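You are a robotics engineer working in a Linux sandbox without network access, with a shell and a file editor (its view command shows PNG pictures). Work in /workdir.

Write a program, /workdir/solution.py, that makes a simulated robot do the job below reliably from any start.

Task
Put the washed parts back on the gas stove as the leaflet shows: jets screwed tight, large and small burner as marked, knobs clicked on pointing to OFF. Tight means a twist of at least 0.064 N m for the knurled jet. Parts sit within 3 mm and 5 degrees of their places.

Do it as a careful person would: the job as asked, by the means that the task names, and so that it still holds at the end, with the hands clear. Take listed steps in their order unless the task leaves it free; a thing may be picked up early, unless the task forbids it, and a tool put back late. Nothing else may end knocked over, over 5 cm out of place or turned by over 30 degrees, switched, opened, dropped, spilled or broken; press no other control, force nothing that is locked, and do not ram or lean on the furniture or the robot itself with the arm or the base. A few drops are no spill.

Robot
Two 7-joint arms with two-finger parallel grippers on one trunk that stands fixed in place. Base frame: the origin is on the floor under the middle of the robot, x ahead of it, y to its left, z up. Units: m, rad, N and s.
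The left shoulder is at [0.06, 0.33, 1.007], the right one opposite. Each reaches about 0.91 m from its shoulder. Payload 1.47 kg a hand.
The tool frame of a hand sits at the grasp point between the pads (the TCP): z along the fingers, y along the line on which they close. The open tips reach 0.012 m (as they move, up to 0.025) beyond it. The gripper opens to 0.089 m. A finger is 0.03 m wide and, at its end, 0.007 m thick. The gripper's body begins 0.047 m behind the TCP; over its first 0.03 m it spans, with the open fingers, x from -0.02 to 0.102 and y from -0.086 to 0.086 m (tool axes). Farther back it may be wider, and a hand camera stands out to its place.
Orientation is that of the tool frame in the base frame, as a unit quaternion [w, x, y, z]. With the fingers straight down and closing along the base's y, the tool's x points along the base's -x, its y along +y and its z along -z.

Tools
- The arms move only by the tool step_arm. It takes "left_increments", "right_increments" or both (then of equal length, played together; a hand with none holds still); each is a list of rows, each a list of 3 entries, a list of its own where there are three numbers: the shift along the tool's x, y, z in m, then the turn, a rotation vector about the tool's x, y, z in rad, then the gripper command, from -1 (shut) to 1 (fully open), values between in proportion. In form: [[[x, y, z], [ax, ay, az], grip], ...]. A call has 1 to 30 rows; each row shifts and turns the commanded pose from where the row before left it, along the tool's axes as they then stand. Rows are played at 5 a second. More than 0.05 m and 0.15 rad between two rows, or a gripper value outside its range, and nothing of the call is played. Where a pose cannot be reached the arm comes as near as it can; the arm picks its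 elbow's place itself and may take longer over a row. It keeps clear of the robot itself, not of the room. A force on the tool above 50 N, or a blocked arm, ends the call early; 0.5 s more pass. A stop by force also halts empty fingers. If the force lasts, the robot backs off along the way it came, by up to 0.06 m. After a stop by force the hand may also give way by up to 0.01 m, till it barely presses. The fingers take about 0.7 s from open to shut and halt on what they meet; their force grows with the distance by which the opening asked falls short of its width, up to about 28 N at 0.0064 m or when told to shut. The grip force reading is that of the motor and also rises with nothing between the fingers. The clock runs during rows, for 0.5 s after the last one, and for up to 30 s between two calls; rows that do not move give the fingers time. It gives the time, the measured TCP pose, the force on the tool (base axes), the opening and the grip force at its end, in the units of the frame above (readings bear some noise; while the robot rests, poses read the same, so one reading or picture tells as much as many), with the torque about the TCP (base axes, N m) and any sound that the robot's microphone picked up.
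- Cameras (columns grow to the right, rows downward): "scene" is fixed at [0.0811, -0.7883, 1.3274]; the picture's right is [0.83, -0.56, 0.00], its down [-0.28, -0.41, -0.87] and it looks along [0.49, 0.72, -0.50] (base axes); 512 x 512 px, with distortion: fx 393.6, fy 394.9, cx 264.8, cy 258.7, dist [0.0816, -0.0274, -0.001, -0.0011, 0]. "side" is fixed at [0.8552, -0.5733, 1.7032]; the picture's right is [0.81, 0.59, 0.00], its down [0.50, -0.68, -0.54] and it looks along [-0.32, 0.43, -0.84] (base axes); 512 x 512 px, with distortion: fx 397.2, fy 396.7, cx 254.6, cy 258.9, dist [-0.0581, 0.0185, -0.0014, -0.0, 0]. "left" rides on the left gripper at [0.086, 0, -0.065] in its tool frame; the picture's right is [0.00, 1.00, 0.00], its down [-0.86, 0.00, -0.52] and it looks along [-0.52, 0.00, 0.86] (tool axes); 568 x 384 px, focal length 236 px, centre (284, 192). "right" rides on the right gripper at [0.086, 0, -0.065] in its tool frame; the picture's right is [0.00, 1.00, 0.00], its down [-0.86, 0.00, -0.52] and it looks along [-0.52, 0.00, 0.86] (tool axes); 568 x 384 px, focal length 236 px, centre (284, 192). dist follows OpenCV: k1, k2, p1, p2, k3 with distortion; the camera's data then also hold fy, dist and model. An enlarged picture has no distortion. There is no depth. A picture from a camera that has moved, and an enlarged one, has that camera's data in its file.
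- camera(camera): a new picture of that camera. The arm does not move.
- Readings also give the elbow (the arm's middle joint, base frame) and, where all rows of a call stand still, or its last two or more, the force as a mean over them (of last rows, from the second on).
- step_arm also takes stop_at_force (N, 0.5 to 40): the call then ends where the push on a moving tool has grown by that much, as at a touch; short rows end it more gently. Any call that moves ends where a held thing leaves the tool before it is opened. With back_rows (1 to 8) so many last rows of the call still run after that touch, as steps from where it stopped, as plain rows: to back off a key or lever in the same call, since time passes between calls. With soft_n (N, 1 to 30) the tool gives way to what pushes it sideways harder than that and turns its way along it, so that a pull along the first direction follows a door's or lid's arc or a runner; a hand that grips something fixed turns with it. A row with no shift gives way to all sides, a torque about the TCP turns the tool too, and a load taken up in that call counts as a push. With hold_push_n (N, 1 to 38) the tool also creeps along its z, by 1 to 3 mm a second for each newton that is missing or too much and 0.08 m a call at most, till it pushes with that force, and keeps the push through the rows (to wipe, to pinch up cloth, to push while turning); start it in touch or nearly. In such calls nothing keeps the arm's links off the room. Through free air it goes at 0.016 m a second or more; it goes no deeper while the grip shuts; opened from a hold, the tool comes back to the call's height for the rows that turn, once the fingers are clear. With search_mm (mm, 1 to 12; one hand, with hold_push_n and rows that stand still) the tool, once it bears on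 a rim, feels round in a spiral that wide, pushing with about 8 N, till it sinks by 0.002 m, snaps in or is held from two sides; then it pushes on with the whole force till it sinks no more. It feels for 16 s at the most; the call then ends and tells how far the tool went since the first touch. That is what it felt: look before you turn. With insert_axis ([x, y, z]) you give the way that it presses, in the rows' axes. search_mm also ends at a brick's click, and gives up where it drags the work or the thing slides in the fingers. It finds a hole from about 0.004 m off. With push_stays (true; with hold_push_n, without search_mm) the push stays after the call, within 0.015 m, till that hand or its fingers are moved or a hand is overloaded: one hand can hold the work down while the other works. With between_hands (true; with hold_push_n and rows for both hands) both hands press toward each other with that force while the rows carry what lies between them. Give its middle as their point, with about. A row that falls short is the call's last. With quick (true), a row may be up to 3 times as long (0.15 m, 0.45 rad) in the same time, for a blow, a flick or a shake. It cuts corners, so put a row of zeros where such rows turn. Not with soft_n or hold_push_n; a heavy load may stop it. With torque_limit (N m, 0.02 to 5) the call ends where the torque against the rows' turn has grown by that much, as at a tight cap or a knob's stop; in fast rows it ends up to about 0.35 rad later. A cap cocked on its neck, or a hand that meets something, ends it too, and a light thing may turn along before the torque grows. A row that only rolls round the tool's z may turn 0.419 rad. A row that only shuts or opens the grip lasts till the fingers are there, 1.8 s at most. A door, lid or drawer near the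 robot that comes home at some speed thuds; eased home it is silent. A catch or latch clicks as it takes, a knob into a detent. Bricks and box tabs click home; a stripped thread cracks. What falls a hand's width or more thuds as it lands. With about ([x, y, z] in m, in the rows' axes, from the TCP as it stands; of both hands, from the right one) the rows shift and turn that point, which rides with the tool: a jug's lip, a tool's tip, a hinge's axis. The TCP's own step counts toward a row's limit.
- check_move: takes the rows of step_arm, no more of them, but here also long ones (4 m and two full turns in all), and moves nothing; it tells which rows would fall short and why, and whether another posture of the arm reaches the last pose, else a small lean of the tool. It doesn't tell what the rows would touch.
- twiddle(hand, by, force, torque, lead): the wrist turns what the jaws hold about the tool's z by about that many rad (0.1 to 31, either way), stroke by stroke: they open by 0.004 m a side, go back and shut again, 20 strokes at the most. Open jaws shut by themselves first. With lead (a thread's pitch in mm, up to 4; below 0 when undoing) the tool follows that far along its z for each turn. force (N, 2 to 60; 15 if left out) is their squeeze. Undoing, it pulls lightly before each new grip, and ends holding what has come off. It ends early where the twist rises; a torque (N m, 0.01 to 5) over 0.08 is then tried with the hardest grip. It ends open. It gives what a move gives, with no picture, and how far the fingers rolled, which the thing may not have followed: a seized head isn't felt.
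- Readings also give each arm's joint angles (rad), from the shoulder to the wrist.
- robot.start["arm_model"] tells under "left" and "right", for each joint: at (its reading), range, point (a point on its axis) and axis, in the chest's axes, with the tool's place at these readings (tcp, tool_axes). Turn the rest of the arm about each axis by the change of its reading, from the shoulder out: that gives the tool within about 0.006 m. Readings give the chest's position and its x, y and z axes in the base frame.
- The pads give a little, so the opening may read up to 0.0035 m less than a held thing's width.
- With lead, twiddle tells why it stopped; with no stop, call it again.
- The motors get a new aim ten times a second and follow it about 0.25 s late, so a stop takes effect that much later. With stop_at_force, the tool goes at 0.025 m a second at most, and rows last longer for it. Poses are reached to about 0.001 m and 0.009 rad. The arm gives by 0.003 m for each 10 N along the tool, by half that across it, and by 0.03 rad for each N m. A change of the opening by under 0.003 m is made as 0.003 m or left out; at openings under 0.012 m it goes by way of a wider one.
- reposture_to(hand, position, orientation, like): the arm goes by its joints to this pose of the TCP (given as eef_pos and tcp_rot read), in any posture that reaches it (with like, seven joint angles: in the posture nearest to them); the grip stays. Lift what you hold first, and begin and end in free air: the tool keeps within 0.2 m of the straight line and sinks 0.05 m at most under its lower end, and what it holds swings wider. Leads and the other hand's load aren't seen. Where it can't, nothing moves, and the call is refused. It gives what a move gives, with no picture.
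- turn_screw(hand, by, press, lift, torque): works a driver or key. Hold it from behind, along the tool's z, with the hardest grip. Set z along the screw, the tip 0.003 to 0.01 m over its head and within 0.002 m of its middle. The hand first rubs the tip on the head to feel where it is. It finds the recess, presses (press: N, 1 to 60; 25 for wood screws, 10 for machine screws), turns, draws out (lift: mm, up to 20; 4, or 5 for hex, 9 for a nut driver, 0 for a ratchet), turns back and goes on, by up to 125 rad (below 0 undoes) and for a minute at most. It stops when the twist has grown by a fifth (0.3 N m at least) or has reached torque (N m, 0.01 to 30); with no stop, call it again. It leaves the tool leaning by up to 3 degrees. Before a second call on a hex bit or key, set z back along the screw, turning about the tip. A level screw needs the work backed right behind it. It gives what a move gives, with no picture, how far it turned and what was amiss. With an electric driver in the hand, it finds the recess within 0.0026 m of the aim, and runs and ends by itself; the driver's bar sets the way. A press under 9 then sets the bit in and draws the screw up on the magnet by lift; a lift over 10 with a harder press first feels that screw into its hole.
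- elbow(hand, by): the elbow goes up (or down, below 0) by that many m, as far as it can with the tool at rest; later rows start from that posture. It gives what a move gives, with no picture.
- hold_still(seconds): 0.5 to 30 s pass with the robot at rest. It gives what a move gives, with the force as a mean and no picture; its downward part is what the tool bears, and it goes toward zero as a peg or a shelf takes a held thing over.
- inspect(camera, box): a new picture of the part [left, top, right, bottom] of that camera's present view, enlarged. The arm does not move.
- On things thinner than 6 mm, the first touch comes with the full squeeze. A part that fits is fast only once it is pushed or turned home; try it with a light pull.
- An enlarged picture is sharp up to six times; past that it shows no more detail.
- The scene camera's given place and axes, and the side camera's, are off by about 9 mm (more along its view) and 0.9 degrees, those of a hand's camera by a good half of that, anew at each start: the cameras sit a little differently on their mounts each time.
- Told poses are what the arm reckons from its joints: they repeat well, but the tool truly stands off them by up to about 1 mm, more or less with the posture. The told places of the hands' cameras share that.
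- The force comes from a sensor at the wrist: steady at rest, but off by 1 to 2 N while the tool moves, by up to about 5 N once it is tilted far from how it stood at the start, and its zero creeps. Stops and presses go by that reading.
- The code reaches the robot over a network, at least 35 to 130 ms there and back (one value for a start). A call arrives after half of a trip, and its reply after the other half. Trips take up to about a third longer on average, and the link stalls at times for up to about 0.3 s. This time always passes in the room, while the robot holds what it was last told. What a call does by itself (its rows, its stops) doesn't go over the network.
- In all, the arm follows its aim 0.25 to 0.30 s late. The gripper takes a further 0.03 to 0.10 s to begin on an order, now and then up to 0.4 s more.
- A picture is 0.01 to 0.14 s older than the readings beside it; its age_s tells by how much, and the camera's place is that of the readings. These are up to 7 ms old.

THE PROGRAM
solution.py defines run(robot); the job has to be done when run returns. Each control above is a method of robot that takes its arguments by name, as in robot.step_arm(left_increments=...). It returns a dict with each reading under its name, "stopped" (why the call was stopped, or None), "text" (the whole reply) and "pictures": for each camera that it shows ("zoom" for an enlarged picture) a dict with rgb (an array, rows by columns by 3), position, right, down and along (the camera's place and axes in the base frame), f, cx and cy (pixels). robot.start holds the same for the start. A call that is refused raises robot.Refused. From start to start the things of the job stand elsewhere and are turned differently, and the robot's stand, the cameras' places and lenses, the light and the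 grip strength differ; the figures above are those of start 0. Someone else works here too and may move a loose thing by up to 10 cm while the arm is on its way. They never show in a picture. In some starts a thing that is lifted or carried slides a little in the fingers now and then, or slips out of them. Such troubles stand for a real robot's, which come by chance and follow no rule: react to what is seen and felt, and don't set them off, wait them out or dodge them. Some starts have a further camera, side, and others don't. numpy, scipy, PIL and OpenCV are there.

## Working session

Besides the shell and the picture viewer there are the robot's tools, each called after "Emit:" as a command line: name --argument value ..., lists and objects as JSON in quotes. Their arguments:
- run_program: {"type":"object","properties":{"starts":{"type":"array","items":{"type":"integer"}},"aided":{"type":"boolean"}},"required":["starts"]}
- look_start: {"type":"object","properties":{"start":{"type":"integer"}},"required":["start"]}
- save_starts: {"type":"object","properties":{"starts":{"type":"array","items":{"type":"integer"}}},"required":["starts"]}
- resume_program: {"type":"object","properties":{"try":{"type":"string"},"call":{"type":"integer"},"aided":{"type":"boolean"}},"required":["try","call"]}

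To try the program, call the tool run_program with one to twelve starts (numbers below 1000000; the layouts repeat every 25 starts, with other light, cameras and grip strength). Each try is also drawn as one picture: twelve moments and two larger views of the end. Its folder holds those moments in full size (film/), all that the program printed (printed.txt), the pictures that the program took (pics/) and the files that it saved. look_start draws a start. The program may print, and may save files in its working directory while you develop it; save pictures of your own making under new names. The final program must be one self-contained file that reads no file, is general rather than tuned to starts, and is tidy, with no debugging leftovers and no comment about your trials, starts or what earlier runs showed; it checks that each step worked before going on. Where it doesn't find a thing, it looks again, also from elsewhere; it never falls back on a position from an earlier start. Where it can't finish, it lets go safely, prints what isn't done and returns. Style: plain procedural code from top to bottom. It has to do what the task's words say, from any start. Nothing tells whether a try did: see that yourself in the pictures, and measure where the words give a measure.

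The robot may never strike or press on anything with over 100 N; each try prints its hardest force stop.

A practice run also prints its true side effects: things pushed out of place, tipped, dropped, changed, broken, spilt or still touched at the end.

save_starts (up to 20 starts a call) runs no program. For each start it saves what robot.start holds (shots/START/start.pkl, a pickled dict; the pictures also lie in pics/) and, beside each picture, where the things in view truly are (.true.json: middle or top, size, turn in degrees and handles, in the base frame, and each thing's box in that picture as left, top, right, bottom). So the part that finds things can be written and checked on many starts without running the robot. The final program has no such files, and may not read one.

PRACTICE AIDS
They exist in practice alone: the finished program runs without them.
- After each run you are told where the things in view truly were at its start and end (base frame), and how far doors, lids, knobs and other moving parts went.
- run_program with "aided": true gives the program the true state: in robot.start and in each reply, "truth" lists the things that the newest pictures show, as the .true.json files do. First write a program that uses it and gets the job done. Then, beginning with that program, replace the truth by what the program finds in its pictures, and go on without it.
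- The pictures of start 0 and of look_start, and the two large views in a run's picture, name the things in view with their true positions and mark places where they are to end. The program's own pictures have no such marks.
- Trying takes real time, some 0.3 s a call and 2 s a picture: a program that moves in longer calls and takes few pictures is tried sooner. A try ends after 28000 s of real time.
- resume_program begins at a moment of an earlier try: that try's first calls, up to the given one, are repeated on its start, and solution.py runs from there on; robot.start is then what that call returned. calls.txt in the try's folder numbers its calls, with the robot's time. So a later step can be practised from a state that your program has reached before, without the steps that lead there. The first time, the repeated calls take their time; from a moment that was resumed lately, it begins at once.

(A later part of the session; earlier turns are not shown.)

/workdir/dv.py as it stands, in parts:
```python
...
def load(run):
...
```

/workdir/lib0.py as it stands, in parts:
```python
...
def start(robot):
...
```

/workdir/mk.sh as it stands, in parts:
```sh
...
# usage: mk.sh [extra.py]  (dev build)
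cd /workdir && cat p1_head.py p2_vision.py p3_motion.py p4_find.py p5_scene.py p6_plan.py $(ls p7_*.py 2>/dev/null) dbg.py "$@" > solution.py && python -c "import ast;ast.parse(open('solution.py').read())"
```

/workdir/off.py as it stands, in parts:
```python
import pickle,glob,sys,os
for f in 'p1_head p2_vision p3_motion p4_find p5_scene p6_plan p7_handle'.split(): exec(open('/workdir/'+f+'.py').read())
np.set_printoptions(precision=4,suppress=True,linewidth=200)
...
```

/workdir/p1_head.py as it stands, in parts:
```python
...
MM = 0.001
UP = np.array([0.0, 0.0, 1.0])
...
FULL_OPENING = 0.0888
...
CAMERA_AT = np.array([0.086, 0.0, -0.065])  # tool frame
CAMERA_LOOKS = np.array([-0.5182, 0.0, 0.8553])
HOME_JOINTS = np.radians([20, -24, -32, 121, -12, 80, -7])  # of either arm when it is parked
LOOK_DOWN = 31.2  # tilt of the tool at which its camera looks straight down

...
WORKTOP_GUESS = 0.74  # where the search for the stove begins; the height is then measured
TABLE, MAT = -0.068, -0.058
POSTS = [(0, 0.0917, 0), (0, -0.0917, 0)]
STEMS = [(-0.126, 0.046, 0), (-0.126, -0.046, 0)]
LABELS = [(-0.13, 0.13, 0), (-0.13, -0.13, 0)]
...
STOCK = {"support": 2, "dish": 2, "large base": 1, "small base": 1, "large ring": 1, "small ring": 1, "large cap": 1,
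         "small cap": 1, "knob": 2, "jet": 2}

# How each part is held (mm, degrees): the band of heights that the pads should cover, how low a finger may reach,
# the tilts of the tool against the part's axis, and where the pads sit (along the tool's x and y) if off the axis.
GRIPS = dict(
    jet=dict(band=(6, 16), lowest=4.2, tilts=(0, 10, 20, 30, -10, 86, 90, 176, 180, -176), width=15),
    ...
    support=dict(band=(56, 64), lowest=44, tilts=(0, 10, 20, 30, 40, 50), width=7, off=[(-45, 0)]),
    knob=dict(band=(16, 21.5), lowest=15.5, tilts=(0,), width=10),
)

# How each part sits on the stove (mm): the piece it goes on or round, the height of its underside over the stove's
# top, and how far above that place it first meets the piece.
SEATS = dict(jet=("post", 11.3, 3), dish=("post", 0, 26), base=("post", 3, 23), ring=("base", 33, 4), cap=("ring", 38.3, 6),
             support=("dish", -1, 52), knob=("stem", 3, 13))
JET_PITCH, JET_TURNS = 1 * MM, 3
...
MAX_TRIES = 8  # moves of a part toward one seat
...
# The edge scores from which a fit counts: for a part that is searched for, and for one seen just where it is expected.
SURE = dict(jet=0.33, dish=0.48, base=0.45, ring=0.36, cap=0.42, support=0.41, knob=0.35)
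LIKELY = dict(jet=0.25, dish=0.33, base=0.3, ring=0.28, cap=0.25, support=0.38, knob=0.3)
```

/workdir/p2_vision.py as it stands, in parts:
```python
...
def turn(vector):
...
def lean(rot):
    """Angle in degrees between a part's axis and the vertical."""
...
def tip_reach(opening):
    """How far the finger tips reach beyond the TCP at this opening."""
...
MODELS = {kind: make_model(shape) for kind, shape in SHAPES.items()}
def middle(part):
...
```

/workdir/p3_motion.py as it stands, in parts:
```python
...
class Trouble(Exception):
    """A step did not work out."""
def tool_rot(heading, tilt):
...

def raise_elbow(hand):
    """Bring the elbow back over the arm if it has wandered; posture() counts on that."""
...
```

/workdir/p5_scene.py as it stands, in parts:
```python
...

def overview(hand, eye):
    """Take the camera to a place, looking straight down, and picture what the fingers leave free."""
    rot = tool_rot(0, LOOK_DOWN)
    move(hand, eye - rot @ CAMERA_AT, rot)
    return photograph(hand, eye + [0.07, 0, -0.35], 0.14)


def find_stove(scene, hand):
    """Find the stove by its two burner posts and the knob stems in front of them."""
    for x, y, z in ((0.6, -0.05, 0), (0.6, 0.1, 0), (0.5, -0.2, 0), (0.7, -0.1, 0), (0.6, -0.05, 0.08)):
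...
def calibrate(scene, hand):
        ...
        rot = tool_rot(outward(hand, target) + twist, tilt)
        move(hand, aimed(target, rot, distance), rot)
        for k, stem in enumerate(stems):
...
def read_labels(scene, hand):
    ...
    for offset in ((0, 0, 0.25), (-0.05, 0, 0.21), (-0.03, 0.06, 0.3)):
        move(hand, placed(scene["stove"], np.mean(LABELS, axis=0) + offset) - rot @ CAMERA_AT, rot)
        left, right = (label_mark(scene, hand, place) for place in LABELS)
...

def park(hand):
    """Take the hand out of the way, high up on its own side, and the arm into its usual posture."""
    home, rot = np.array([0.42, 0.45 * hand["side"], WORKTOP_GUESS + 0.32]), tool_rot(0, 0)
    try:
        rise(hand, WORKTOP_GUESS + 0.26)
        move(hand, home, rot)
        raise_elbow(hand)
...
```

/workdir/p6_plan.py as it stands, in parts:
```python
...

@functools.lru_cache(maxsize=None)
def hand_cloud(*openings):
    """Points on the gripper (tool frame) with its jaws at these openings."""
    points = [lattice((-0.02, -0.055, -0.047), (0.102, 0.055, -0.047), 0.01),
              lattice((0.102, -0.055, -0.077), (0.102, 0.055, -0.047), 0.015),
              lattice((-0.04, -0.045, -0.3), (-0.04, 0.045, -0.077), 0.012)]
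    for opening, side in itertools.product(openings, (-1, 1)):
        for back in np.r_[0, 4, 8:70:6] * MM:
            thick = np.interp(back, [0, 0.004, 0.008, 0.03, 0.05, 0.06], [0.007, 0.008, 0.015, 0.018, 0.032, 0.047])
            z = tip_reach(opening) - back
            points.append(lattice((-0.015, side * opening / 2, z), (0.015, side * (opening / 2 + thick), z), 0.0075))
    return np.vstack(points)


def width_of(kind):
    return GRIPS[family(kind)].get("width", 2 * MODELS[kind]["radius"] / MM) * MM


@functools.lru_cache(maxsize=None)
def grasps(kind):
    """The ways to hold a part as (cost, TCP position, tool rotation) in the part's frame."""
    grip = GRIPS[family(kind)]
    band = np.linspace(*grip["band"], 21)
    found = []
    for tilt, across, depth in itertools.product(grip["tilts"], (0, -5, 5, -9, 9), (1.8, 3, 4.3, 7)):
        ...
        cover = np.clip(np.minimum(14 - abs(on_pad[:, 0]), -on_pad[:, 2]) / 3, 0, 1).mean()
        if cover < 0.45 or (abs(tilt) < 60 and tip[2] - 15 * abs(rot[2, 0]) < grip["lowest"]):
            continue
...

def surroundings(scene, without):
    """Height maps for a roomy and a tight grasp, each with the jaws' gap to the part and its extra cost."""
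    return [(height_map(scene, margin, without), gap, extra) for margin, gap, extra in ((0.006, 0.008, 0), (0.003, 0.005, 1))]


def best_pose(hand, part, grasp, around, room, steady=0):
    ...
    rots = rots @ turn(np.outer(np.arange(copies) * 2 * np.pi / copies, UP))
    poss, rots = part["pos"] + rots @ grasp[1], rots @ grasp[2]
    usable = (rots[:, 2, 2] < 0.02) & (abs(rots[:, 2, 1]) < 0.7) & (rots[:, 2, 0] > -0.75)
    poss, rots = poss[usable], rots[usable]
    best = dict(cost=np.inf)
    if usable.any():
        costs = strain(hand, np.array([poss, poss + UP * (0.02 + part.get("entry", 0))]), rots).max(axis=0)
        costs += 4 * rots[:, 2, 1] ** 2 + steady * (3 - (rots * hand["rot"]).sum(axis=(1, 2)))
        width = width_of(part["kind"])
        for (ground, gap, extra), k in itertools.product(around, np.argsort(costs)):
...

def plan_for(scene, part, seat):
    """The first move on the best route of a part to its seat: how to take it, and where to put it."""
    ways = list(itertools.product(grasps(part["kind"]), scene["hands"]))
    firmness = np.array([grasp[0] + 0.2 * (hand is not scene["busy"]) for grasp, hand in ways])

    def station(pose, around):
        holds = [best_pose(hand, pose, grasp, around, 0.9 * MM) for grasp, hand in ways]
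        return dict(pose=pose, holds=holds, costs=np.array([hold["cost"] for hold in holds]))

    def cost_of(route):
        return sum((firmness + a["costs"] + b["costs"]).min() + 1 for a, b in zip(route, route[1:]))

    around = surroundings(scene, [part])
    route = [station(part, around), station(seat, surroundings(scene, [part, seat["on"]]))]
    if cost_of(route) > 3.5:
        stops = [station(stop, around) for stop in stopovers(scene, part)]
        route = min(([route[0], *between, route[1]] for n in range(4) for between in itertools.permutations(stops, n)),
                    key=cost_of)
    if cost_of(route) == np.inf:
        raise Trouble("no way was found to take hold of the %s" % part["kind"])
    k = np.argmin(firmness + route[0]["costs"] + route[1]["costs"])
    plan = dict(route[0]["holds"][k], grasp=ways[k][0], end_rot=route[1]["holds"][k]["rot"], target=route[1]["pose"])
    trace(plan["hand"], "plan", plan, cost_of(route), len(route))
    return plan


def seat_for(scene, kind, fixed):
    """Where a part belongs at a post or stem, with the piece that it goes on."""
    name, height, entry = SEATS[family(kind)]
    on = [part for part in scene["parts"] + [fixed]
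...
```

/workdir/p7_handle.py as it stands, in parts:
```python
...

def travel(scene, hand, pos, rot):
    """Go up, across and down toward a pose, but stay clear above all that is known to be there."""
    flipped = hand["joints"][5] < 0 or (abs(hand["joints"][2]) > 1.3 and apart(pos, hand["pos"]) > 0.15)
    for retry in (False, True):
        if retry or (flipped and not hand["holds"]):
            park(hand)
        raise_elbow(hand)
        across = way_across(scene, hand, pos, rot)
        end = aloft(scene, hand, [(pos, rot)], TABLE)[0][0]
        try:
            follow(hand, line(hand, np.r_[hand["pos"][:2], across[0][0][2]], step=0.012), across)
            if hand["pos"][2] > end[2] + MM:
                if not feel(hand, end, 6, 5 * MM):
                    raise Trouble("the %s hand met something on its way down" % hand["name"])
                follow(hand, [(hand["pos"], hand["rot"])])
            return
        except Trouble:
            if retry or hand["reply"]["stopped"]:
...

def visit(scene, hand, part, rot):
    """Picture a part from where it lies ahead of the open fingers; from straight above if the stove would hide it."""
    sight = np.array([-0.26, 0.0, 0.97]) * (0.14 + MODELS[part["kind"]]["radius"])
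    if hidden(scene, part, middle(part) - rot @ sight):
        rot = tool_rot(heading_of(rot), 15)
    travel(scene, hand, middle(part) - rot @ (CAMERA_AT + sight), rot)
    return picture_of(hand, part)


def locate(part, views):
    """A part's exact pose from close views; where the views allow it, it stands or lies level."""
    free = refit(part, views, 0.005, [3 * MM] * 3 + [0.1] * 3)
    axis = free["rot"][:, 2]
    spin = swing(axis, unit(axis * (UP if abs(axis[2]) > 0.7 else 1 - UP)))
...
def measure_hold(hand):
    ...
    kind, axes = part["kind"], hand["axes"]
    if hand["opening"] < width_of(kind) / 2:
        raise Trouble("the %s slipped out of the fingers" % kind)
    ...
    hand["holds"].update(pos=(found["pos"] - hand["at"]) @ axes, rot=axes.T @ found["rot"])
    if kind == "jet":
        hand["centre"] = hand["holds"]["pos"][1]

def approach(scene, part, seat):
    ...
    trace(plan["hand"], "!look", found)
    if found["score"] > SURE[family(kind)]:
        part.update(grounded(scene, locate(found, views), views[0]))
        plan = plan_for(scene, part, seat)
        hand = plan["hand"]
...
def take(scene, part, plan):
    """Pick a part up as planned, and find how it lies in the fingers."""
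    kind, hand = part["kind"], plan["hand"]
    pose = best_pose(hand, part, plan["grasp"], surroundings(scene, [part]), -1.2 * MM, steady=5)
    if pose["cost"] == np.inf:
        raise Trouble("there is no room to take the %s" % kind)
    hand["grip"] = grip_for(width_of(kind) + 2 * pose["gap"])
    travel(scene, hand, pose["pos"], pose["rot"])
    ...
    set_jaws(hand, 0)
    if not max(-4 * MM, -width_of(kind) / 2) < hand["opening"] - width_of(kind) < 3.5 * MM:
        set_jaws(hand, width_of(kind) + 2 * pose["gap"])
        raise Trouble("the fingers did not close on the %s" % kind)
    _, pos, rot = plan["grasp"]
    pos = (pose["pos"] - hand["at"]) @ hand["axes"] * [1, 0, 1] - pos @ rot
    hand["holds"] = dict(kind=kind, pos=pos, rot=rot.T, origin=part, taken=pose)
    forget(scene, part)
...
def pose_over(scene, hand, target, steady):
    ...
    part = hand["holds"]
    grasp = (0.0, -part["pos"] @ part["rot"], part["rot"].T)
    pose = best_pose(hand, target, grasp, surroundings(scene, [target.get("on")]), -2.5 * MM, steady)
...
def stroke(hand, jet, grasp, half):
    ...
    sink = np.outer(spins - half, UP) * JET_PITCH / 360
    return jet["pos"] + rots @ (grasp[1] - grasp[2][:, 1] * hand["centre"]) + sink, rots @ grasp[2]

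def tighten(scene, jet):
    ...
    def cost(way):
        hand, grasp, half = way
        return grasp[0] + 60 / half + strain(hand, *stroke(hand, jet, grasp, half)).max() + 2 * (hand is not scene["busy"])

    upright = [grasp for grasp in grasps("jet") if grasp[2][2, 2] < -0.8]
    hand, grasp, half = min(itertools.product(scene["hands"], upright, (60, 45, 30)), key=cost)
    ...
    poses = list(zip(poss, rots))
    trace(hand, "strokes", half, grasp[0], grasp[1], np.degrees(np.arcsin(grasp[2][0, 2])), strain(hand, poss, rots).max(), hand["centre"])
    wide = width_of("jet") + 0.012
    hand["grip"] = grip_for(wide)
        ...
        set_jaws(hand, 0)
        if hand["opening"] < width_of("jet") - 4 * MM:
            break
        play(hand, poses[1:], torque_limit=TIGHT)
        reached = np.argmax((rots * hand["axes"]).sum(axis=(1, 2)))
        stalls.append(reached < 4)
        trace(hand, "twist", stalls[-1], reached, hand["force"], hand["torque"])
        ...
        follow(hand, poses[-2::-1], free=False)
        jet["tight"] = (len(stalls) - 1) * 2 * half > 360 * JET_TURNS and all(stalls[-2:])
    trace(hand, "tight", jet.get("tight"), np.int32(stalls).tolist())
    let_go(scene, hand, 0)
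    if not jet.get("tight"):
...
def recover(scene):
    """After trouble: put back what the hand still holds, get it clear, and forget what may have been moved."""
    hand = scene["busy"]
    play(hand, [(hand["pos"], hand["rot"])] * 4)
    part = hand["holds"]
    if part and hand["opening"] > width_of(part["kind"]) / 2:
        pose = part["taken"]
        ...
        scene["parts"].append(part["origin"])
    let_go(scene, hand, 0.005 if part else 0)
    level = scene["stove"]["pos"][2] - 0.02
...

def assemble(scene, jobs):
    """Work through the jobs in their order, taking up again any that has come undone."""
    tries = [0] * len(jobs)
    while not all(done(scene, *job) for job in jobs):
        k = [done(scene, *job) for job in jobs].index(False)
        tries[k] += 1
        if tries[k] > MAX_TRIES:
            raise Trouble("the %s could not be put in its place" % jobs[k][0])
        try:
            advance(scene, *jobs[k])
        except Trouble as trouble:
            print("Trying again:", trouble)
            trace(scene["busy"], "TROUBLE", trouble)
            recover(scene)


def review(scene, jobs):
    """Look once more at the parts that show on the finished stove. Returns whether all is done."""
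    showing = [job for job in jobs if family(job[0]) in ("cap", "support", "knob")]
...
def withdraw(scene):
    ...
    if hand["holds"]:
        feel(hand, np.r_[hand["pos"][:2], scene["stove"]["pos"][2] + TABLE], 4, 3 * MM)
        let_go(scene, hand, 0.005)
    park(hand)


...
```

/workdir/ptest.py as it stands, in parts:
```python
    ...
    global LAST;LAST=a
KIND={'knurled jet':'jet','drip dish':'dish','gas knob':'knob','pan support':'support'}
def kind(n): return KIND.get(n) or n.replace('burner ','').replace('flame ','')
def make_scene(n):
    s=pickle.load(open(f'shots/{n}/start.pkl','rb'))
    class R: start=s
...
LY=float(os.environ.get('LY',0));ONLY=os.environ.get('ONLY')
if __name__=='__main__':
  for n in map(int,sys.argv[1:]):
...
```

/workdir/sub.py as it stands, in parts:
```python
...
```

```bash
cd /workdir && python st2.py 021 2>&1 | cut -c1-200 | head -30; python - <<'E'
from sub import *
sub('p1_head.py','HOME_JOINTS = np.radians([20, -24, -32, 121, -12, 80, -7])  # of either arm when it is parked\n','')
sub('p1_head.py','TABLE, MAT = -0.068, -0.058\n','FREE_AIR = WORKTOP_GUESS + 0.26  # from this height on the hand is well above everything\nTABLE, MAT = -0.068, -0.058\n')
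sub('p1_head.py','knob=dict(band=(16, 21.5), lowest=15.5, tilts=(0,), width=10),','knob=dict(band=(16, 21.5), lowest=15.5, span=4.5, tilts=(0, 12, -12, 24, -24), width=10),')
sub('p1_head.py','''# How each part is held (mm, degrees): the band of heights that the pads should cover, how low a finger may reach,
# the tilts of the tool against the part's axis, and where the pads sit (along the tool's x and y) if off the axis.''','''# How each part is held (mm, degrees): the band of heights that the pads should cover, how low a finger may reach
# (within what span of its middle), the tilts of the tool against the part's axis, and where the pads sit (along the
# tool's x and y) if off the axis.''')
sub('p6_plan.py','tip[2] - 15 * abs(rot[2, 0]) < grip["lowest"]','tip[2] - grip.get("span", 15) * abs(rot[2, 0]) < grip["lowest"]')
sub('p6_plan.py','''    usable = (rots[:, 2, 2] < 0.02) & (abs(rots[:, 2, 1]) < 0.7) & (rots[:, 2, 0] > -0.75)
''','''    usable = (rots[:, 2, 2] < 0.02) & (abs(rots[:, 2, 1]) < 0.7) & (rots[:, 2, 0] > -0.75)
    if part["kind"] == "knob" and "on" in part:  # it is pressed on with the fingers plumb
        usable &= rots[:, 2, 2] < -0.985
''')
sub('p6_plan.py','''    firmness = np.array([grasp[0] + 0.2 * (hand is not scene["busy"]) for grasp, hand in ways])
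''','''    firmness = np.array([grasp[0] + 0.2 * (hand is not scene["busy"]) + 3 * (hand is scene["spared"]) for grasp, hand in ways])
''')
func('p3_motion.py','raise_elbow','''def unwind(hand, limit):
    """Restore the arm's usual posture, elbow on top, if the upper arm has turned past the limit; posture() counts on it."""
    robot, side = hand["robot"], hand["side"]
    if hand["holds"]:
        if abs(elbow_out(hand)) > 0.1:
            read(hand, robot.elbow(hand=hand["name"], by=0.2))
            trace(hand, "play", 0, "ELBOW")
    elif abs(hand["joints"][2]) > limit or hand["joints"][5] < 0:
        if hand["pos"][2] < FREE_AIR:
            play(hand, line(hand, np.r_[hand["pos"][:2], FREE_AIR], step=0.02))
        if hand["pos"][2] > FREE_AIR - 0.08:
            pos, rot = hand["pos"], hand["rot"]
            _, swivel, bend, twist = posture(hand, pos, rot)
            like = np.radians([-side * outward(hand, pos - 0.25 * rot[:, 2]), 15, 0, 110, -side * swivel, bend, side * twist])
            with contextlib.suppress(robot.Refused):
                read(hand, robot.reposture_to(hand=hand["name"], position=(pos - hand["bias"]).tolist(), like=like.tolist(),
                                              orientation=np.roll(Rotation.from_matrix(rot).as_quat(), 1).tolist()))
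                resync(hand)
            trace(hand, "play", 0, "REPOSTURE")


def fly(hand, pos, rot):
    """Make a long move through free air."""
    unwind(hand, 0.3)
    move(hand, pos, rot)
''')
func('p5_scene.py','park','''def park(hand):
    """Take the hand out of the way, high up on its own side."""
    unwind(hand, 0.3)
    rise(hand, FREE_AIR)
    move(hand, np.array([0.42, 0.45 * hand["side"], FREE_AIR + 0.06]), tool_rot(0, 0))
''')
func('p5_scene.py','overview','''def overview(hand, eye):
    """Picture the worktop under a place, from straight above if the arm allows, clear of the fingers."""
    spot = eye + [0.07, 0, -0.35]
    sight = (spot - eye) @ tool_rot(0, LOOK_DOWN) + CAMERA_AT
    rots = [tool_rot(0, tilt) for tilt in (LOOK_DOWN, 20, 10, 0, 40)]
    rot = next((rot for rot in rots if strain(hand, spot - rot @ sight, rot) < np.inf), rots[0])
    fly(hand, spot - rot @ sight, rot)
    return photograph(hand, spot, 0.14)
''')
sub('p5_scene.py','move(hand, aimed(target, rot, distance), rot)','fly(hand, aimed(target, rot, distance), rot)')
sub('p5_scene.py','move(hand, placed(scene["stove"], np.mean(LABELS','fly(hand, placed(scene["stove"], np.mean(LABELS')
func('p7_handle.py','travel','''def travel(scene, hand, pos, rot):
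    """Go up, across and down toward a pose, but stay clear above all that is known to be there."""
    for retry in (False, True):
        unwind(hand, 0 if retry else 0.3 if apart(pos, hand["pos"]) > 0.1 else 1.0)
        across = way_across(scene, hand, pos, rot)
        end = aloft(scene, hand, [(pos, rot)], TABLE)[0][0]
        try:
            follow(hand, line(hand, np.r_[hand["pos"][:2], across[0][0][2]], step=0.012), across)
            if hand["pos"][2] > end[2] + MM:
                if not feel(hand, end, 6, 5 * MM):
                    raise Trouble("the %s hand met something on its way down" % hand["name"])
                follow(hand, [(hand["pos"], hand["rot"])])
            return
        except Trouble:
            if retry or hand["reply"]["stopped"]:
                raise
''')
func('p7_handle.py','let_go','''def let_go(scene, hand, gap=0.005):
    """Open shut jaws by the gap on each side, draw them straight up clear of everything, and open them wide."""
    hand["holds"] = None
    if hand["grip"] == -1:
        set_jaws(hand, min(hand["opening"] + 2 * gap, FULL_OPENING))
    play(hand, line(hand, hand["pos"] + UP * 0.015, step=0.005))
    travel(scene, hand, hand["pos"], hand["rot"])
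    hand["grip"] = 1.0
    travel(scene, hand, hand["pos"], hand["rot"])
''')
func('p7_handle.py','visit','''def visit(scene, hand, part, rot):
    """Picture a part from where it lies ahead of the open fingers, turned as near to rot as reach and sight allow."""
    sight = np.array([-0.26, 0.0, 0.97]) * (0.14 + MODELS[part["kind"]]["radius"])

    def cost(other):
        awkward = strain(hand, middle(part) - other @ (CAMERA_AT + sight), other) > 2.5
        return np.linalg.norm(other - rot) + 4 * awkward + 8 * hidden(scene, part, middle(part) - other @ sight)

    others = [tool_rot(heading_of(rot) + spin, tilt) for spin in range(-90, 91, 30) for tilt in (0, 15, 30, 40)]
    best = min([rot] + others, key=cost)
    travel(scene, hand, middle(part) - best @ (CAMERA_AT + sight), best)
    return picture_of(hand, part)
''')
sub('p7_handle.py','''    if found["score"] > SURE[family(kind)]:
        part.update(grounded(scene, locate(found, views), views[0]))
        plan''','''    if found["score"] > (LIKELY if apart(middle(found), middle(part)) < 0.006 else SURE)[family(kind)]:
        part.update(grounded(scene, locate(found, views), views[0]))
        plan''')
sub('p7_handle.py','stalls.append(reached < 4)','stalls.append(reached < len(poses) / 2)')
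sub('p7_handle.py','''jet["tight"] = (len(stalls) - 1) * 2 * half > 360 * JET_TURNS and all(stalls[-2:])''','''jet["tight"] = sum(stalls[180 * JET_TURNS // half:]) >= 2''')
sub('p7_handle.py','''np.int32(stalls).tolist())
    let_go(scene, hand, 0)''','''np.int32(stalls).tolist())
    let_go(scene, hand)''')
sub('p7_handle.py','let_go(scene, hand, 0.005 if part else 0)','let_go(scene, hand)')
sub('p7_handle.py','''    hand = scene["busy"]
    play(hand, [(hand["pos"], hand["rot"])] * 4)''','''    hand = scene["busy"]
    resync(hand)
    play(hand, [(hand["pos"], hand["rot"])] * 4)''')
func('p7_handle.py','assemble','''def assemble(scene, jobs):
    """Work through the jobs in their order, taking up again any that has come undone."""
    tries, troubles = [0] * len(jobs), 0
    while not all(done(scene, *job) for job in jobs):
        k = [done(scene, *job) for job in jobs].index(False)
        tries[k] += 1
        if tries[k] > MAX_TRIES:
            raise Trouble("the %s could not be put in its place" % jobs[k][0])
        scene["spared"] = scene["busy"] if troubles > 1 else None
        try:
            advance(scene, *jobs[k])
            troubles = 0
        except (Trouble, scene["busy"]["robot"].Refused) as trouble:
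            print("Trying again:", trouble)
            trace(scene["busy"], "TROUBLE", trouble)
            troubles += 1
            recover(scene)
''')
sub('p7_handle.py','''4, 3 * MM)
        let_go(scene, hand, 0.005)
''','''4, 3 * MM)
    if hand["grip"] < 1:
        let_go(scene, hand)
''')
E
cat > dry.py <<'E'
# dry run of the whole job on the posture model; random layouts
import sys,time,pickle,tr,collections
for f in 'p1_head p2_vision p3_motion p4_find p5_scene p6_plan p7_handle'.split(): exec(open(f+'.py').read())
import traceback
np.set_printoptions(precision=3,suppress=True,linewidth=200)
KIND={'knurled jet':'jet','drip dish':'dish','gas knob':'knob','pan support':'support'}
def kind(n): return KIND.get(n) or n.replace('burner ','').replace('flame ','')
LOG=[];CUR={}
def trace(h,tag,*a):
    if tag=='plan': CUR['plan']=(a[1],a[2]);CUR['n']=max(CUR.get('n',0),a[2]);CUR['cost']=max(CUR.get('cost',0),a[1])
def play(hand,poses,**o):
    if 'torque_limit' in o:
        CUR['strokes']=CUR.get('strokes',0)+1
        if CUR['strokes']>20: CUR['strokes']=0
    P,R=map(np.array,zip(*poses));s,sw,b,tw=posture(hand,P,R)
    bad=(s<0.2)|(b<9)|(abs(tw)>172)|(abs(sw)>150)|(s>0.646)
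    if bad.any():
        i=np.argmax(bad);st=[f.name for f in traceback.extract_stack() if f.name not in('play','follow','<module>','move','advance','job','run_one')]
        LOG.append('%s %s %s p%s h%.0f t%.0f s%.3f sw%.0f b%.0f tw%.0f'%(CUR['kind'],hand['name'][0],'>'.join(st),P[i],heading_of(R[i]),tilt_of(R[i]),s[i],sw[i],b.min(),tw[i]))
    k=-1
    if 'torque_limit' in o: k=0
    hand.update(pos=P[k],rot=R[k],at=P[k],axes=R[k],joints=[0,0,0,0,0,1,hand['side']*np.radians(tw[k])])
    hand['opening']=width_of(CUR['kind']) if hand['grip']==-1 else (hand['grip']+1)*FULL_OPENING/2
    return True
def unwind(*a): pass
def photograph(hand,*a): return dict(eye=hand['at']+hand['axes']@CAMERA_AT)
def identify(kind,view,spot,r): return dict(min((p for p in SC['parts'] if p['kind']==kind),key=lambda p:apart(middle(p),spot)),score=1)
def refit(p,*a): return dict(p,score=1)
def locate(p,*a): return dict(p,score=1)
def grounded(s,p,v): return p
def measure_hold(h): pass
def merit(*a): return 1
def with_pointer(p,v): return p
def survey(*a): pass
def press_on(h,g): play(h,[(g,h['rot'])]);return True
def make_scene(n,rng,mode):
    s=pickle.load(open(f'shots/{n}/start.pkl','rb'))
    class R: start=dict(s,stopped=None,text='')
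    T=tr.truth(n);c=np.array([t for t in T if 'stove' in t['name']][0]['centre'])
    o=np.array([c[0]+0.03,c[1],0.808])
    sh=np.r_[rng.uniform(0.599,0.729)-c[0],rng.uniform(-0.116,-0.01)-c[1],0] if mode else np.zeros(3)
    scene=dict(hands=[make_hand(R,'left'),make_hand(R,'right')],stove=dict(pos=o+sh,rot=np.eye(3)),parts=[],spared=None)
    scene['busy']=scene['hands'][1];o=o+sh
    def free(p):
        r=MODELS[p['kind']]['radius']
        return all(apart(middle(p),middle(q))>r+MODELS[q['kind']]['radius']+0.012 for q in scene['parts'])
    T=[t for t in T if kind(t['name']) in STOCK]
    for k in STOCK:
        ts=[t for t in T if kind(t['name'])==k]
        while len(ts)<STOCK[k]: ts.append(dict(centre=[o[0]-sh[0]-0.2,o[1]-sh[1]+0.1,0],tilt=0,yaw=0))
        for t in ts:
            for tries in range(200):
                xy=np.array(t['centre'][:2])+sh[:2]-o[:2];r=MODELS[k]['radius']
                yaw=rng.uniform(0,360) if mode or k=='jet' else t['yaw']+(45 if k=='support' else 90 if k=='knob' else 0)
                if mode and k in('jet','knob'):
                    xy=np.array([rng.uniform(-0.28,-0.159-r-0.004),rng.uniform(-0.2,0.2) if rng.random()<0.85 else rng.uniform(-0.42,0.42)])
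                    if abs(xy[1])<0.042+r and -0.222-r<xy[0]<-0.196+r: continue
                elif mode and r<0.04: xy=xy+rng.uniform(-0.03,0.03,2)
                rot=turn(UP*np.radians(yaw));z=0.75;over=-0.244-xy[0]
                if k=='jet':
                    u=rng.random()
                    if over>-0.004:
                        if over<0.008: xy[0]-=0.012
                        z=0.74
                        if mode or t['tilt']: rot=rot@(turn([0,np.pi/2,0]) if (u<0.5 if mode else t['tilt']==90) else turn([np.pi,0,0]) if u<0.85 else np.eye(3))
                        if lean(rot)>80 and lean(rot)<100 and over<0.014: xy[0]-=0.004
                elif over>r: z=0.74
                elif over>0 and r<0.04:
                    rot=turn([0,-np.arcsin(min(0.010/(r+over),0.56)),0])@rot;z=0.74
                p=dict(resting(k,np.r_[xy+o[:2],z],rot),seated=False)
                if free(p) or not mode: break
            scene['parts'].append(p)
    return scene
def run_one(n,seed,mode,only=None):
    global SC
    SC=scene=make_scene(n,np.random.default_rng(seed),mode);LOG.clear();CUR['kind']='jet'
    for h in scene['hands']:
        h.update(pos=np.array([0.42,0.45*h['side'],1.06]),rot=tool_rot(0,0));play(h,[(h['pos'],h['rot'])])
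    jobs=[(name if name in STOCK else size+' '+name,fixture(scene,*(('stem',stem) if name=='knob' else ('post',post)))) for name,(size,post,stem) in itertools.product(SEATS,zip(('large','small'),POSTS,STEMS))]
    out=[]
    for k,fx in jobs:
        CUR.update(kind=k,n=0,cost=0);seat=seat_for(scene,k,fx);p=choose(scene,seat)
        desc='%s at %s lean %.0f yaw %.0f'%(k,in_stove_frame(scene,middle(p)),lean(p['rot']),np.degrees(np.arctan2(p['rot'][1,0],p['rot'][0,0])))
        try:
            if only and family(k) not in only: raise StopIteration
            for i in range(6):
                if done(scene,k,fx): break
                advance(scene,k,fx)
            else: raise Trouble('loops')
            if CUR['n']>3 or CUR['cost']>9: out.append('  long route %d cost %.1f %s'%(CUR['n'],CUR['cost'],desc))
        except (Trouble,StopIteration) as e:
            if isinstance(e,Trouble): out.append('  FAIL %s: %s'%(desc,e))
            for h in scene['hands']: h.update(holds=None,grip=1.0)
            if not any(q['kind']==k and not q['seated'] for q in scene['parts']) or missing(scene,k): scene['parts'].append(p)
            q=choose(scene,seat);q.update(pos=seat['pos'],rot=seat['rot'],seated=True,tight=True)
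    if not only: review(scene,jobs)
    out+=['  '+l for l in dict.fromkeys(LOG)][:4]
    if out: print('---',n,seed,scene['stove']['pos'][:2]);print('\n'.join(out),flush=True)
if __name__=='__main__':
    mode=int(sys.argv[1]);only=sys.argv[4].split(',') if len(sys.argv)>4 else None
    for seed in range(int(sys.argv[2]),int(sys.argv[3])): run_one(seed%18,seed,mode,only)
E
./mk.sh; time python dry.py 0 12 16
```

```text
seen support  [ 5  4 10  9  5  0  0  0  4 14  9  1]  placed [0.47, 0.48, 0.49, 0.49, 0.5, 0.52, 0.53]
seen dish     [ 0  0  0  0  0  0  0  0  0  0  3 15]  placed [0.41, 0.46, 0.48, 0.51, 0.51, 0.51, 0.57]
seen base     [30 28 14  3  0  0  0  1  3  1  0 19]  placed [0.51, 0.52, 0.56, 0.57, 0.59, 0.61]
seen ring     [7 2 0 0 0 0 0 4 4 7 7 4]  placed [0.5, 0.52, 0.58, 0.62, 0.62, 0.63]
seen cap      [30  3  4  5  0  0  0  0  4  2 10 11]  placed [0.38, 0.43, 0.45, 0.49, 0.5, 0.5, 0.5]
seen knob     [61  0  3  8  0  0  0 20  7  0  1  2]  placed [0.46, 0.6, 0.63, 0.64, 0.67, 0.68, 0.69]
seen jet      [ 4  0  1  1  0  0  0  2 13  0  0  0]  placed [0.34, 0.37, 0.37, 0.38, 0.4, 0.4, 0.41]
bins           0 .15 .2 .25 .3 .35 .4 .45 .5 .55 .6 .65+
real	0m32.335s
user	0m31.353s
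sys	0m1.040s
```

```bash
cd /workdir && sed -i 's/SURE = dict(jet=0.33, dish=0.48, base=0.45,/SURE = dict(jet=0.33, dish=0.48, base=0.39,/' p1_head.py && export OMP_NUM_THREADS=1 OPENBLAS_NUM_THREADS=1; (timeout 560 python dry.py 1 100 140 > dry_a.txt 2>&1 & timeout 560 python dry.py 1 200 240 > dry_b.txt 2>&1; wait); cat dry_a.txt dry_b.txt | wc -l; cat dry_a.txt dry_b.txt | grep -c FAIL;  cat dry_a.txt dry_b.txt | cut -c1-170 | head -70
```

```text
124
56
--- 12 102 [ 0.65  -0.054]
  FAIL jet at [-0.264  0.076 -0.061] lean 90 yaw 95: no way was found to take hold of the jet
  long route 4 cost 10.1 jet at [-0.26  -0.083 -0.059] lean 180 yaw -8
--- 14 104 [ 0.738 -0.043]
  long route 4 cost 9.6 jet at [-0.261 -0.082 -0.059] lean 180 yaw -5
--- 16 106 [ 0.757 -0.112]
  FAIL jet at [-0.269  0.123 -0.061] lean 90 yaw -48: no way was found to take hold of the jet
--- 17 107 [ 0.713 -0.065]
  FAIL jet at [-0.26  -0.015 -0.061] lean 90 yaw -123: no way was found to take hold of the jet
--- 0 108 [ 0.74  -0.049]
  FAIL jet at [-0.253 -0.097 -0.059] lean 180 yaw -23: no way was found to take hold of the jet
--- 2 110 [ 0.75  -0.062]
  long route 4 cost 9.5 jet at [-0.263  0.179 -0.059] lean 180 yaw -133
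  FAIL knob at [-0.186 -0.112 -0.047] lean 0 yaw -102: no way was found to take hold of the knob
--- 5 113 [ 0.638 -0.1  ]
  FAIL jet at [-0.258 -0.185 -0.059] lean 0 yaw 73: no way was found to take hold of the jet
--- 7 115 [ 0.72  -0.052]
  FAIL jet at [-0.256  0.074 -0.061] lean 90 yaw 100: no way was found to take hold of the jet
--- 8 116 [ 0.651 -0.023]
  FAIL jet at [-0.262 -0.065 -0.061] lean 90 yaw -145: no way was found to take hold of the jet
--- 9 117 [ 0.743 -0.099]
  long route 4 cost 8.7 jet at [-0.276  0.19  -0.059] lean 180 yaw -92
--- 10 118 [ 0.75  -0.017]
  long route 4 cost 6.4 jet at [-0.276 -0.13  -0.061] lean 90 yaw -28
--- 11 119 [ 0.753 -0.038]
  FAIL jet at [-0.262 -0.002 -0.061] lean 90 yaw -148: no way was found to take hold of the jet
  long route 4 cost 7.4 jet at [-0.271 -0.151 -0.061] lean 90 yaw -83
--- 12 120 [ 0.74 -0.11]
  FAIL jet at [-0.256 -0.101 -0.061] lean 90 yaw 141: no way was found to take hold of the jet
--- 14 122 [ 0.736 -0.097]
  long route 4 cost 10.0 jet at [-0.263 -0.157 -0.059] lean 180 yaw 159
  FAIL knob at [-0.183 -0.108 -0.047] lean 0 yaw -81: no way was found to take hold of the knob
--- 15 123 [ 0.718 -0.11 ]
  FAIL jet at [-0.258 -0.131 -0.061] lean 90 yaw -150: no way was found to take hold of the jet
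  FAIL knob at [-0.194 -0.089 -0.047] lean 0 yaw 79: no way was found to take hold of the knob
--- 16 124 [ 0.731 -0.033]
  FAIL jet at [-0.26   0.002 -0.061] lean 90 yaw -127: no way was found to take hold of the jet
  FAIL knob at [-0.184  0.08  -0.047] lean 0 yaw -50: no way was found to take hold of the knob
--- 2 128 [ 0.715 -0.066]
  long route 4 cost 8.8 jet at [-0.28   0.097 -0.059] lean 180 yaw -15
--- 4 130 [ 0.688 -0.108]
  FAIL jet at [-0.262 -0.123 -0.061] lean 90 yaw 25: no way was found to take hold of the jet
--- 7 133 [ 0.756 -0.062]
  FAIL jet at [-0.265  0.061 -0.061] lean 90 yaw 84: no way was found to take hold of the jet
  long route 4 cost 9.2 jet at [-0.264 -0.067 -0.059] lean 180 yaw -4
  FAIL small ring at [ 0.112 -0.448 -0.053] lean 0 yaw -179: no way was found to take hold of the small ring
--- 8 134 [ 0.755 -0.063]
  FAIL jet at [-0.258 -0.124 -0.061] lean 90 yaw 31: no way was found to take hold of the jet
--- 9 135 [ 0.7   -0.086]
  FAIL jet at [-0.257  0.175 -0.061] lean 90 yaw -85: no way was found to take hold of the jet
  knob r approach>visit>travel p[0.453 0.061 0.858] h-112 t-14 s0.406 sw-25 b22 tw-176
  knob r approach>travel p[0.439 0.079 0.858] h-133 t-17 s0.418 sw0 b23 tw-180
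  knob r take>travel p[0.438 0.044 0.824] h-75 t-17 s0.360 sw53 b5 tw-107
--- 10 136 [ 0.646 -0.109]
  FAIL jet at [-0.257  0.079 -0.061] lean 90 yaw 69: no way was found to take hold of the jet
  FAIL jet at [-0.261  0.004 -0.061] lean 90 yaw 55: no way was found to take hold of the jet
--- 11 137 [ 0.741 -0.087]
  FAIL knob at [-0.183 -0.188 -0.047] lean 0 yaw 151: no way was found to take hold of the knob
--- 13 139 [ 0.683 -0.055]
  FAIL jet at [-0.254  0.177 -0.059] lean 180 yaw 100: no way was found to take hold of the jet
  FAIL jet at [-0.267  0.128 -0.061] lean 90 yaw 55: no way was found to take hold of the jet
--- 2 200 [ 0.713 -0.046]
  long route 4 cost 9.4 jet at [-0.271 -0.236 -0.059] lean 180 yaw 175
  FAIL knob at [-0.194  0.097 -0.047] lean 0 yaw -117: no way was found to take hold of the knob
--- 3 201 [ 0.758 -0.059]
  FAIL jet at [-0.255 -0.116 -0.059] lean 180 yaw -29: no way was found to take hold of the jet
--- 5 203 [ 0.731 -0.08 ]
  FAIL jet at [-0.264  0.164 -0.061] lean 90 yaw -48: no way was found to take hold of the jet
--- 7 205 [ 0.747 -0.092]
  FAIL knob at [-0.181  0.178 -0.047] lean 0 yaw -89: no way was found to take hold of the knob
```

```bash
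cd /workdir && python - <<'E'
from sub import *
s=open('p1_head.py').read()
a=s.index('# How each part is held');b=s.index('# How each part sits')
s=s[:a]+'''# How each part is held (mm, degrees): the band of heights that the pads should cover, how low a finger may reach
# (within what span of its middle), the tilts of the tool against the part's axis, the width between the pads, where
# they sit (along the tool's x and y) if off the axis, and the turns of the whole grip (about the part's x and z).
GRIPS = dict(
    jet=dict(band=(6, 16), lowest=4.2, tilts=(0, 10, 20, 30, -10, 86, 90, 176, 180, -176), width=15),
    dish=dict(band=(7, 13), lowest=5.5, tilts=(0,), width=5, off=[(0, 66), (0, -66)]),
    base=dict(band=(25, 30), lowest=10, tilts=(0, 10, 20, 30, 40, -10)),
    ring=dict(band=(2, 10), lowest=1.5, tilts=(0, 10, 17, 24, 30, -10)),
    cap=dict(band=(6, 10.5), lowest=1.5, tilts=(0, 10, 17, 24, 30, -10)),
    support=dict(band=(56, 64), lowest=44, tilts=(0, 10, 20, 30, 40, 50), width=7, off=[(-45, 0)]),
    knob=dict(band=(16, 21.5), lowest=15.5, tilts=(0,), width=10, turns=[(0, 0), (0, 180)]),
)
# Grips that only serve to get a part out of an awkward place, to a stopover on the stove's top.
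MAKESHIFT_GRIPS = dict(
    jet=[dict(band=(8, 15), lowest=-20, tilts=(-20, 62, 74, 106, 118, 152, 164, -164), width=15),
         dict(band=(-2.5, 2.5), lowest=-6, tilts=(0,), width=17.5, off=[(0, -8.75)], turns=[(90, 0)])],
    knob=[dict(band=(16, 21.5), lowest=15.5, span=4.5, tilts=(12, -12, 24, -24), width=10, turns=[(0, 0), (0, 180)]),
          dict(band=(2, 6), lowest=1.5, tilts=(0,), width=36, turns=[(0, yaw) for yaw in range(0, 360, 30)])],
)

'''+s[b:]
open('p1_head.py','w').write(s)
s=open('p6_plan.py').read()
a=s.index('def width_of');b=s.index('def surroundings')
s=s[:a]+'''@functools.lru_cache(maxsize=None)
def grasps(kind, makeshift=False):
    """The ways to hold a part, each with its cost, the TCP's pose in the part's frame and the width between the pads."""
    found = []
    for grip in MAKESHIFT_GRIPS.get(family(kind), []) if makeshift else [GRIPS[family(kind)]]:
        band = np.linspace(*grip["band"], 21)
        width = grip.get("width", 2 * MODELS[kind]["radius"] / MM) * MM
        for tilt, across, depth in itertools.product(grip["tilts"], (0, -5, 5, -9, 9), (1.8, 3, 4.3, 7)):
            rot = tool_rot(0, tilt)
            # The middle of the band lies `across` from the pads' middle line and `depth` from their tips.
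            tip = UP * band.mean() - rot[:, 0] * across + rot[:, 2] * depth
            on_pad = (band[:, None] * UP - tip) @ rot
            cover = np.clip(np.minimum(14 - abs(on_pad[:, 0]), -on_pad[:, 2]) / 3, 0, 1).mean()
            if cover < 0.45 or (abs(tilt) < 60 and tip[2] - grip.get("span", 15) * abs(rot[2, 0]) < grip["lowest"]):
                continue
            cost = 3 * (1 - cover) + (across / 14) ** 2 + depth / 60 + abs(rot[2, 0] * rot[2, 2]) / 2 + makeshift
            for (x, y), angles in itertools.product(grip.get("off", [(0, 0)]), grip.get("turns", [(0, 0)])):
                spin = Rotation.from_euler("xz", angles, degrees=True).as_matrix()
                pos = (tip + [x, -y, 0]) * MM - rot[:, 2] * tip_reach(width)
                found.append(dict(cost=cost, pos=spin @ pos, rot=spin @ rot, width=width, makeshift=makeshift))
    return found


'''+s[b:]
open('p6_plan.py','w').write(s)
func('p6_plan.py','surroundings','''def surroundings(scene, without):
    """Height maps for roomy to tight grasps, each with the jaws' gap to the part and its extra cost."""
    return [(height_map(scene, margin * MM, without), gap * MM, extra) for margin, gap, extra in ((6, 8, 0), (4, 5, 1), (2, 3, 3))]
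''')
sub('p6_plan.py','rots @ grasp[1], rots @ grasp[2]','rots @ grasp["pos"], rots @ grasp["rot"]')
sub('p6_plan.py','''    if part["kind"] == "knob" and "on" in part:  # it is pressed on with the fingers plumb
        usable &= rots[:, 2, 2] < -0.985
''','')
sub('p6_plan.py','''    if usable.any():
''','''    if usable.any() and not (grasp["makeshift"] and "on" in part):
''')
sub('p6_plan.py','width = width_of(part["kind"])','width = grasp["width"]')
func('p6_plan.py','plan_for','''def plan_for(scene, part, seat):
    """The first move on the best route of a part to its seat: how to take it, and where to put it."""
    def station(pose, around):
        holds = [best_pose(hand, pose, grasp, around, 0.9 * MM) for grasp, hand in ways]
        return dict(pose=pose, holds=holds, costs=np.array([hold["cost"] for hold in holds]))

    def cost_of(route):
        return sum((firmness + a["costs"] + b["costs"]).min() + 1 for a, b in zip(route, route[1:]))

    around, around_seat = surroundings(scene, [part]), surroundings(scene, [part, seat["on"]])
    ways = []
    for makeshift in (False, True):
        ways += itertools.product(grasps(part["kind"], makeshift), scene["hands"])
        firmness = np.array([grasp["cost"] + 0.2 * (hand is not scene["busy"]) + 3 * (hand is scene["spared"])
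                             for grasp, hand in ways])
        route = [station(part, around), station(seat, around_seat)]
        if cost_of(route) > 3.5:
            stops = [station(stop, around) for stop in stopovers(scene, part)]
            route = min(([route[0], *between, route[1]] for n in range(4) for between in itertools.permutations(stops, n)),
                        key=cost_of)
        if route[0]["costs"].min() < 2.5 and cost_of(route) < 12:
            break
    if cost_of(route) == np.inf:
        raise Trouble("no way was found to take hold of the %s" % part["kind"])
    k = np.argmin(firmness + route[0]["costs"] + route[1]["costs"])
    plan = dict(route[0]["holds"][k], grasp=ways[k][0], end_rot=route[1]["holds"][k]["rot"], target=route[1]["pose"])
    trace(plan["hand"], "plan", plan, cost_of(route), len(route))
    return plan
''')
sub('p7_handle.py','if hand["opening"] < width_of(kind) / 2:','if hand["opening"] < hand["holds"]["width"] / 2:')
sub('p7_handle.py','''    kind, hand = part["kind"], plan["hand"]
    pose = best_pose(hand, part, plan["grasp"],''','''    kind, hand, grasp = part["kind"], plan["hand"], plan["grasp"]
    width = grasp["width"]
    pose = best_pose(hand, part, grasp,''')
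sub('p7_handle.py','grip_for(width_of(kind) + 2 * pose["gap"])','grip_for(width + 2 * pose["gap"])')
sub('p7_handle.py','''    if not max(-4 * MM, -width_of(kind) / 2) < hand["opening"] - width_of(kind) < 3.5 * MM:
        set_jaws(hand, width_of(kind) + 2 * pose["gap"])''','''    if not max(-4 * MM, -width / 2) < hand["opening"] - width < 3.5 * MM:
        set_jaws(hand, width + 2 * pose["gap"])''')
sub('p7_handle.py','''    _, pos, rot = plan["grasp"]
    pos = (pose["pos"] - hand["at"]) @ hand["axes"] * [1, 0, 1] - pos @ rot
    hand["holds"] = dict(kind=kind, pos=pos, rot=rot.T, origin=part, taken=pose)''','''    pos = (pose["pos"] - hand["at"]) @ hand["axes"] * [1, 0, 1] - grasp["pos"] @ grasp["rot"]
    hand["holds"] = dict(kind=kind, pos=pos, rot=grasp["rot"].T, width=width, origin=part, taken=pose)''')
sub('p7_handle.py','grasp = (0.0, -part["pos"] @ part["rot"], part["rot"].T)','grasp = dict(pos=-part["pos"] @ part["rot"], rot=part["rot"].T, width=part["width"], makeshift=False)')
sub('p7_handle.py','rots @ (grasp[1] - grasp[2][:, 1] * hand["centre"]) + sink, rots @ grasp[2]','rots @ (grasp["pos"] - grasp["rot"][:, 1] * hand["centre"]) + sink, rots @ grasp["rot"]')
sub('p7_handle.py','return grasp[0] + 60 / half','return grasp["cost"] + 60 / half')
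sub('p7_handle.py','if grasp[2][2, 2] < -0.8]','if grasp["rot"][2, 2] < -0.8]')
sub('p7_handle.py','half, grasp[0], grasp[1], np.degrees(np.arcsin(grasp[2][0, 2])),','half, grasp["cost"], grasp["pos"], tilt_of(grasp["rot"]),')
sub('p7_handle.py','wide = width_of("jet") + 0.012','wide = grasp["width"] + 0.012')
sub('p7_handle.py','if hand["opening"] < width_of("jet") - 4 * MM:','if hand["opening"] < grasp["width"] - 4 * MM:')
sub('p7_handle.py','hand["opening"] > width_of(part["kind"]) / 2','hand["opening"] > part["width"] / 2')
sub('p7_handle.py','''    if kind == "jet":
        hand["centre"] = hand["holds"]["pos"][1]''','''    if kind == "jet":
        hand["centre"] = middle(hand["holds"])[1]''')
sub('dry.py',"hand['opening']=width_of(CUR['kind']) if","hand['opening']=CUR.get('w',0.015) if")
sub('dry.py',"    if tag=='plan': ","    if tag=='strokes': CUR['w']=0.015\n    if tag=='plan': CUR['w']=a[0]['grasp']['width'];CUR['ms']=CUR.get('ms',0)+a[0]['grasp']['makeshift'];")
E
grep -n "width_of\|grasp\[[0-9]\]" p*.py; cat > t5.py <<'E'
exec(open('dry.py').read().split("if __name__")[0])
for k in ('jet','knob'): print(k,len(grasps(k)),len(grasps(k,True)))
g=[g for g in grasps('jet',True) if g['width']>0.016][2];print(g['pos']+g['rot'][:,2]*tip_reach(g['width']),g['rot'])
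E
python t5.py; export OMP_NUM_THREADS=1 OPENBLAS_NUM_THREADS=1; time (timeout 500 python dry.py 1 100 140 jet,knob > dry_a.txt 2>&1 & timeout 500 python dry.py 1 200 240 jet,knob > dry_b.txt 2>&1; wait); cat dry_a.txt dry_b.txt | grep -c FAIL;  cat dry_a.txt dry_b.txt | grep -v "long route 4"| cut -c1-170 | grep -B1 "^  " | grep -v "^--$" | head -60
```

```text
jet 146 175
knob 20 100
[0.    0.004 0.009] [[ 1.  0.  0.]
 [ 0. -0.  1.]
 [ 0. -1. -0.]]
18
--- 17 107 [ 0.713 -0.065]
  FAIL jet at [-0.26  -0.015 -0.061] lean 90 yaw -123: no way was found to take hold of the jet
--- 0 108 [ 0.74  -0.049]
  FAIL jet at [-0.253 -0.097 -0.059] lean 180 yaw -23: no way was found to take hold of the jet
--- 5 113 [ 0.638 -0.1  ]
  FAIL jet at [-0.258 -0.185 -0.059] lean 0 yaw 73: no way was found to take hold of the jet
--- 11 119 [ 0.753 -0.038]
  long route 3 cost 9.1 jet at [-0.262 -0.002 -0.061] lean 90 yaw -148
--- 12 120 [ 0.74 -0.11]
  FAIL jet at [-0.256 -0.101 -0.061] lean 90 yaw 141: no way was found to take hold of the jet
--- 14 122 [ 0.736 -0.097]
  FAIL knob at [-0.183 -0.108 -0.047] lean 0 yaw -81: no way was found to take hold of the knob
--- 15 123 [ 0.718 -0.11 ]
  FAIL jet at [-0.258 -0.131 -0.061] lean 90 yaw -150: no way was found to take hold of the jet
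--- 16 124 [ 0.731 -0.033]
  FAIL jet at [-0.26   0.002 -0.061] lean 90 yaw -127: no way was found to take hold of the jet
  long route 3 cost 9.7 knob at [-0.184  0.08  -0.047] lean 0 yaw -50
--- 4 130 [ 0.688 -0.108]
  long route 3 cost 10.6 jet at [-0.262 -0.123 -0.061] lean 90 yaw 25
--- 8 134 [ 0.755 -0.063]
  FAIL jet at [-0.258 -0.124 -0.061] lean 90 yaw 31: no way was found to take hold of the jet
--- 9 135 [ 0.7   -0.086]
  FAIL jet at [-0.257  0.175 -0.061] lean 90 yaw -85: no way was found to take hold of the jet
  knob r approach>visit>travel p[0.453 0.061 0.858] h-112 t-14 s0.406 sw-25 b22 tw-176
  knob r approach>travel p[0.439 0.079 0.858] h-133 t-17 s0.418 sw0 b23 tw-180
  knob r take>travel p[0.438 0.044 0.824] h-75 t-17 s0.360 sw53 b5 tw-107
--- 5 203 [ 0.731 -0.08 ]
  FAIL jet at [-0.264  0.164 -0.061] lean 90 yaw -48: no way was found to take hold of the jet
--- 9 207 [ 0.665 -0.064]
  long route 3 cost 9.1 jet at [-0.265  0.177 -0.061] lean 90 yaw 31
--- 10 208 [ 0.753 -0.044]
  long route 3 cost 11.3 jet at [-0.173  0.058 -0.049] lean 0 yaw -53
--- 17 215 [ 0.747 -0.111]
  FAIL jet at [-0.257  0.11  -0.061] lean 90 yaw -74: no way was found to take hold of the jet
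--- 4 220 [ 0.745 -0.097]
  long route 3 cost 11.4 jet at [-0.173  0.059 -0.049] lean 0 yaw 8
--- 5 221 [ 0.688 -0.088]
  FAIL jet at [-0.262 -0.141 -0.061] lean 90 yaw -29: no way was found to take hold of the jet
--- 6 222 [ 0.678 -0.041]
  FAIL jet at [-0.257  0.053 -0.061] lean 90 yaw 19: no way was found to take hold of the jet
--- 8 224 [ 0.699 -0.089]
  FAIL jet at [-0.255 -0.199 -0.059] lean 180 yaw -116: no way was found to take hold of the jet
--- 9 225 [ 0.707 -0.07 ]
  FAIL jet at [-0.259 -0.16  -0.061] lean 90 yaw -116: no way was found to take hold of the jet
  FAIL knob at [-0.194 -0.06  -0.047] lean 0 yaw -87: no way was found to take hold of the knob
--- 15 231 [ 0.7   -0.024]
  long route 3 cost 13.4 jet at [-0.263 -0.101 -0.061] lean 90 yaw -39
  jet r approach>visit>travel p[ 0.395 -0.27   0.91 ] h-18 t29 s0.193 sw-36 b28 tw-53
  jet r approach>visit>travel p[ 0.575 -0.221  0.866] h0 t76 s0.289 sw-158 b55 tw-171
--- 16 232 [ 0.704 -0.045]
  FAIL knob at [-0.188 -0.068 -0.047] lean 0 yaw 110: no way was found to take hold of the knob
--- 1 235 [ 0.694 -0.109]
  FAIL jet at [-0.26   0.12  -0.061] lean 90 yaw -38: no way was found to take hold of the jet
real	8m20.014s
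user	16m31.244s
sys	0m2.873s
```

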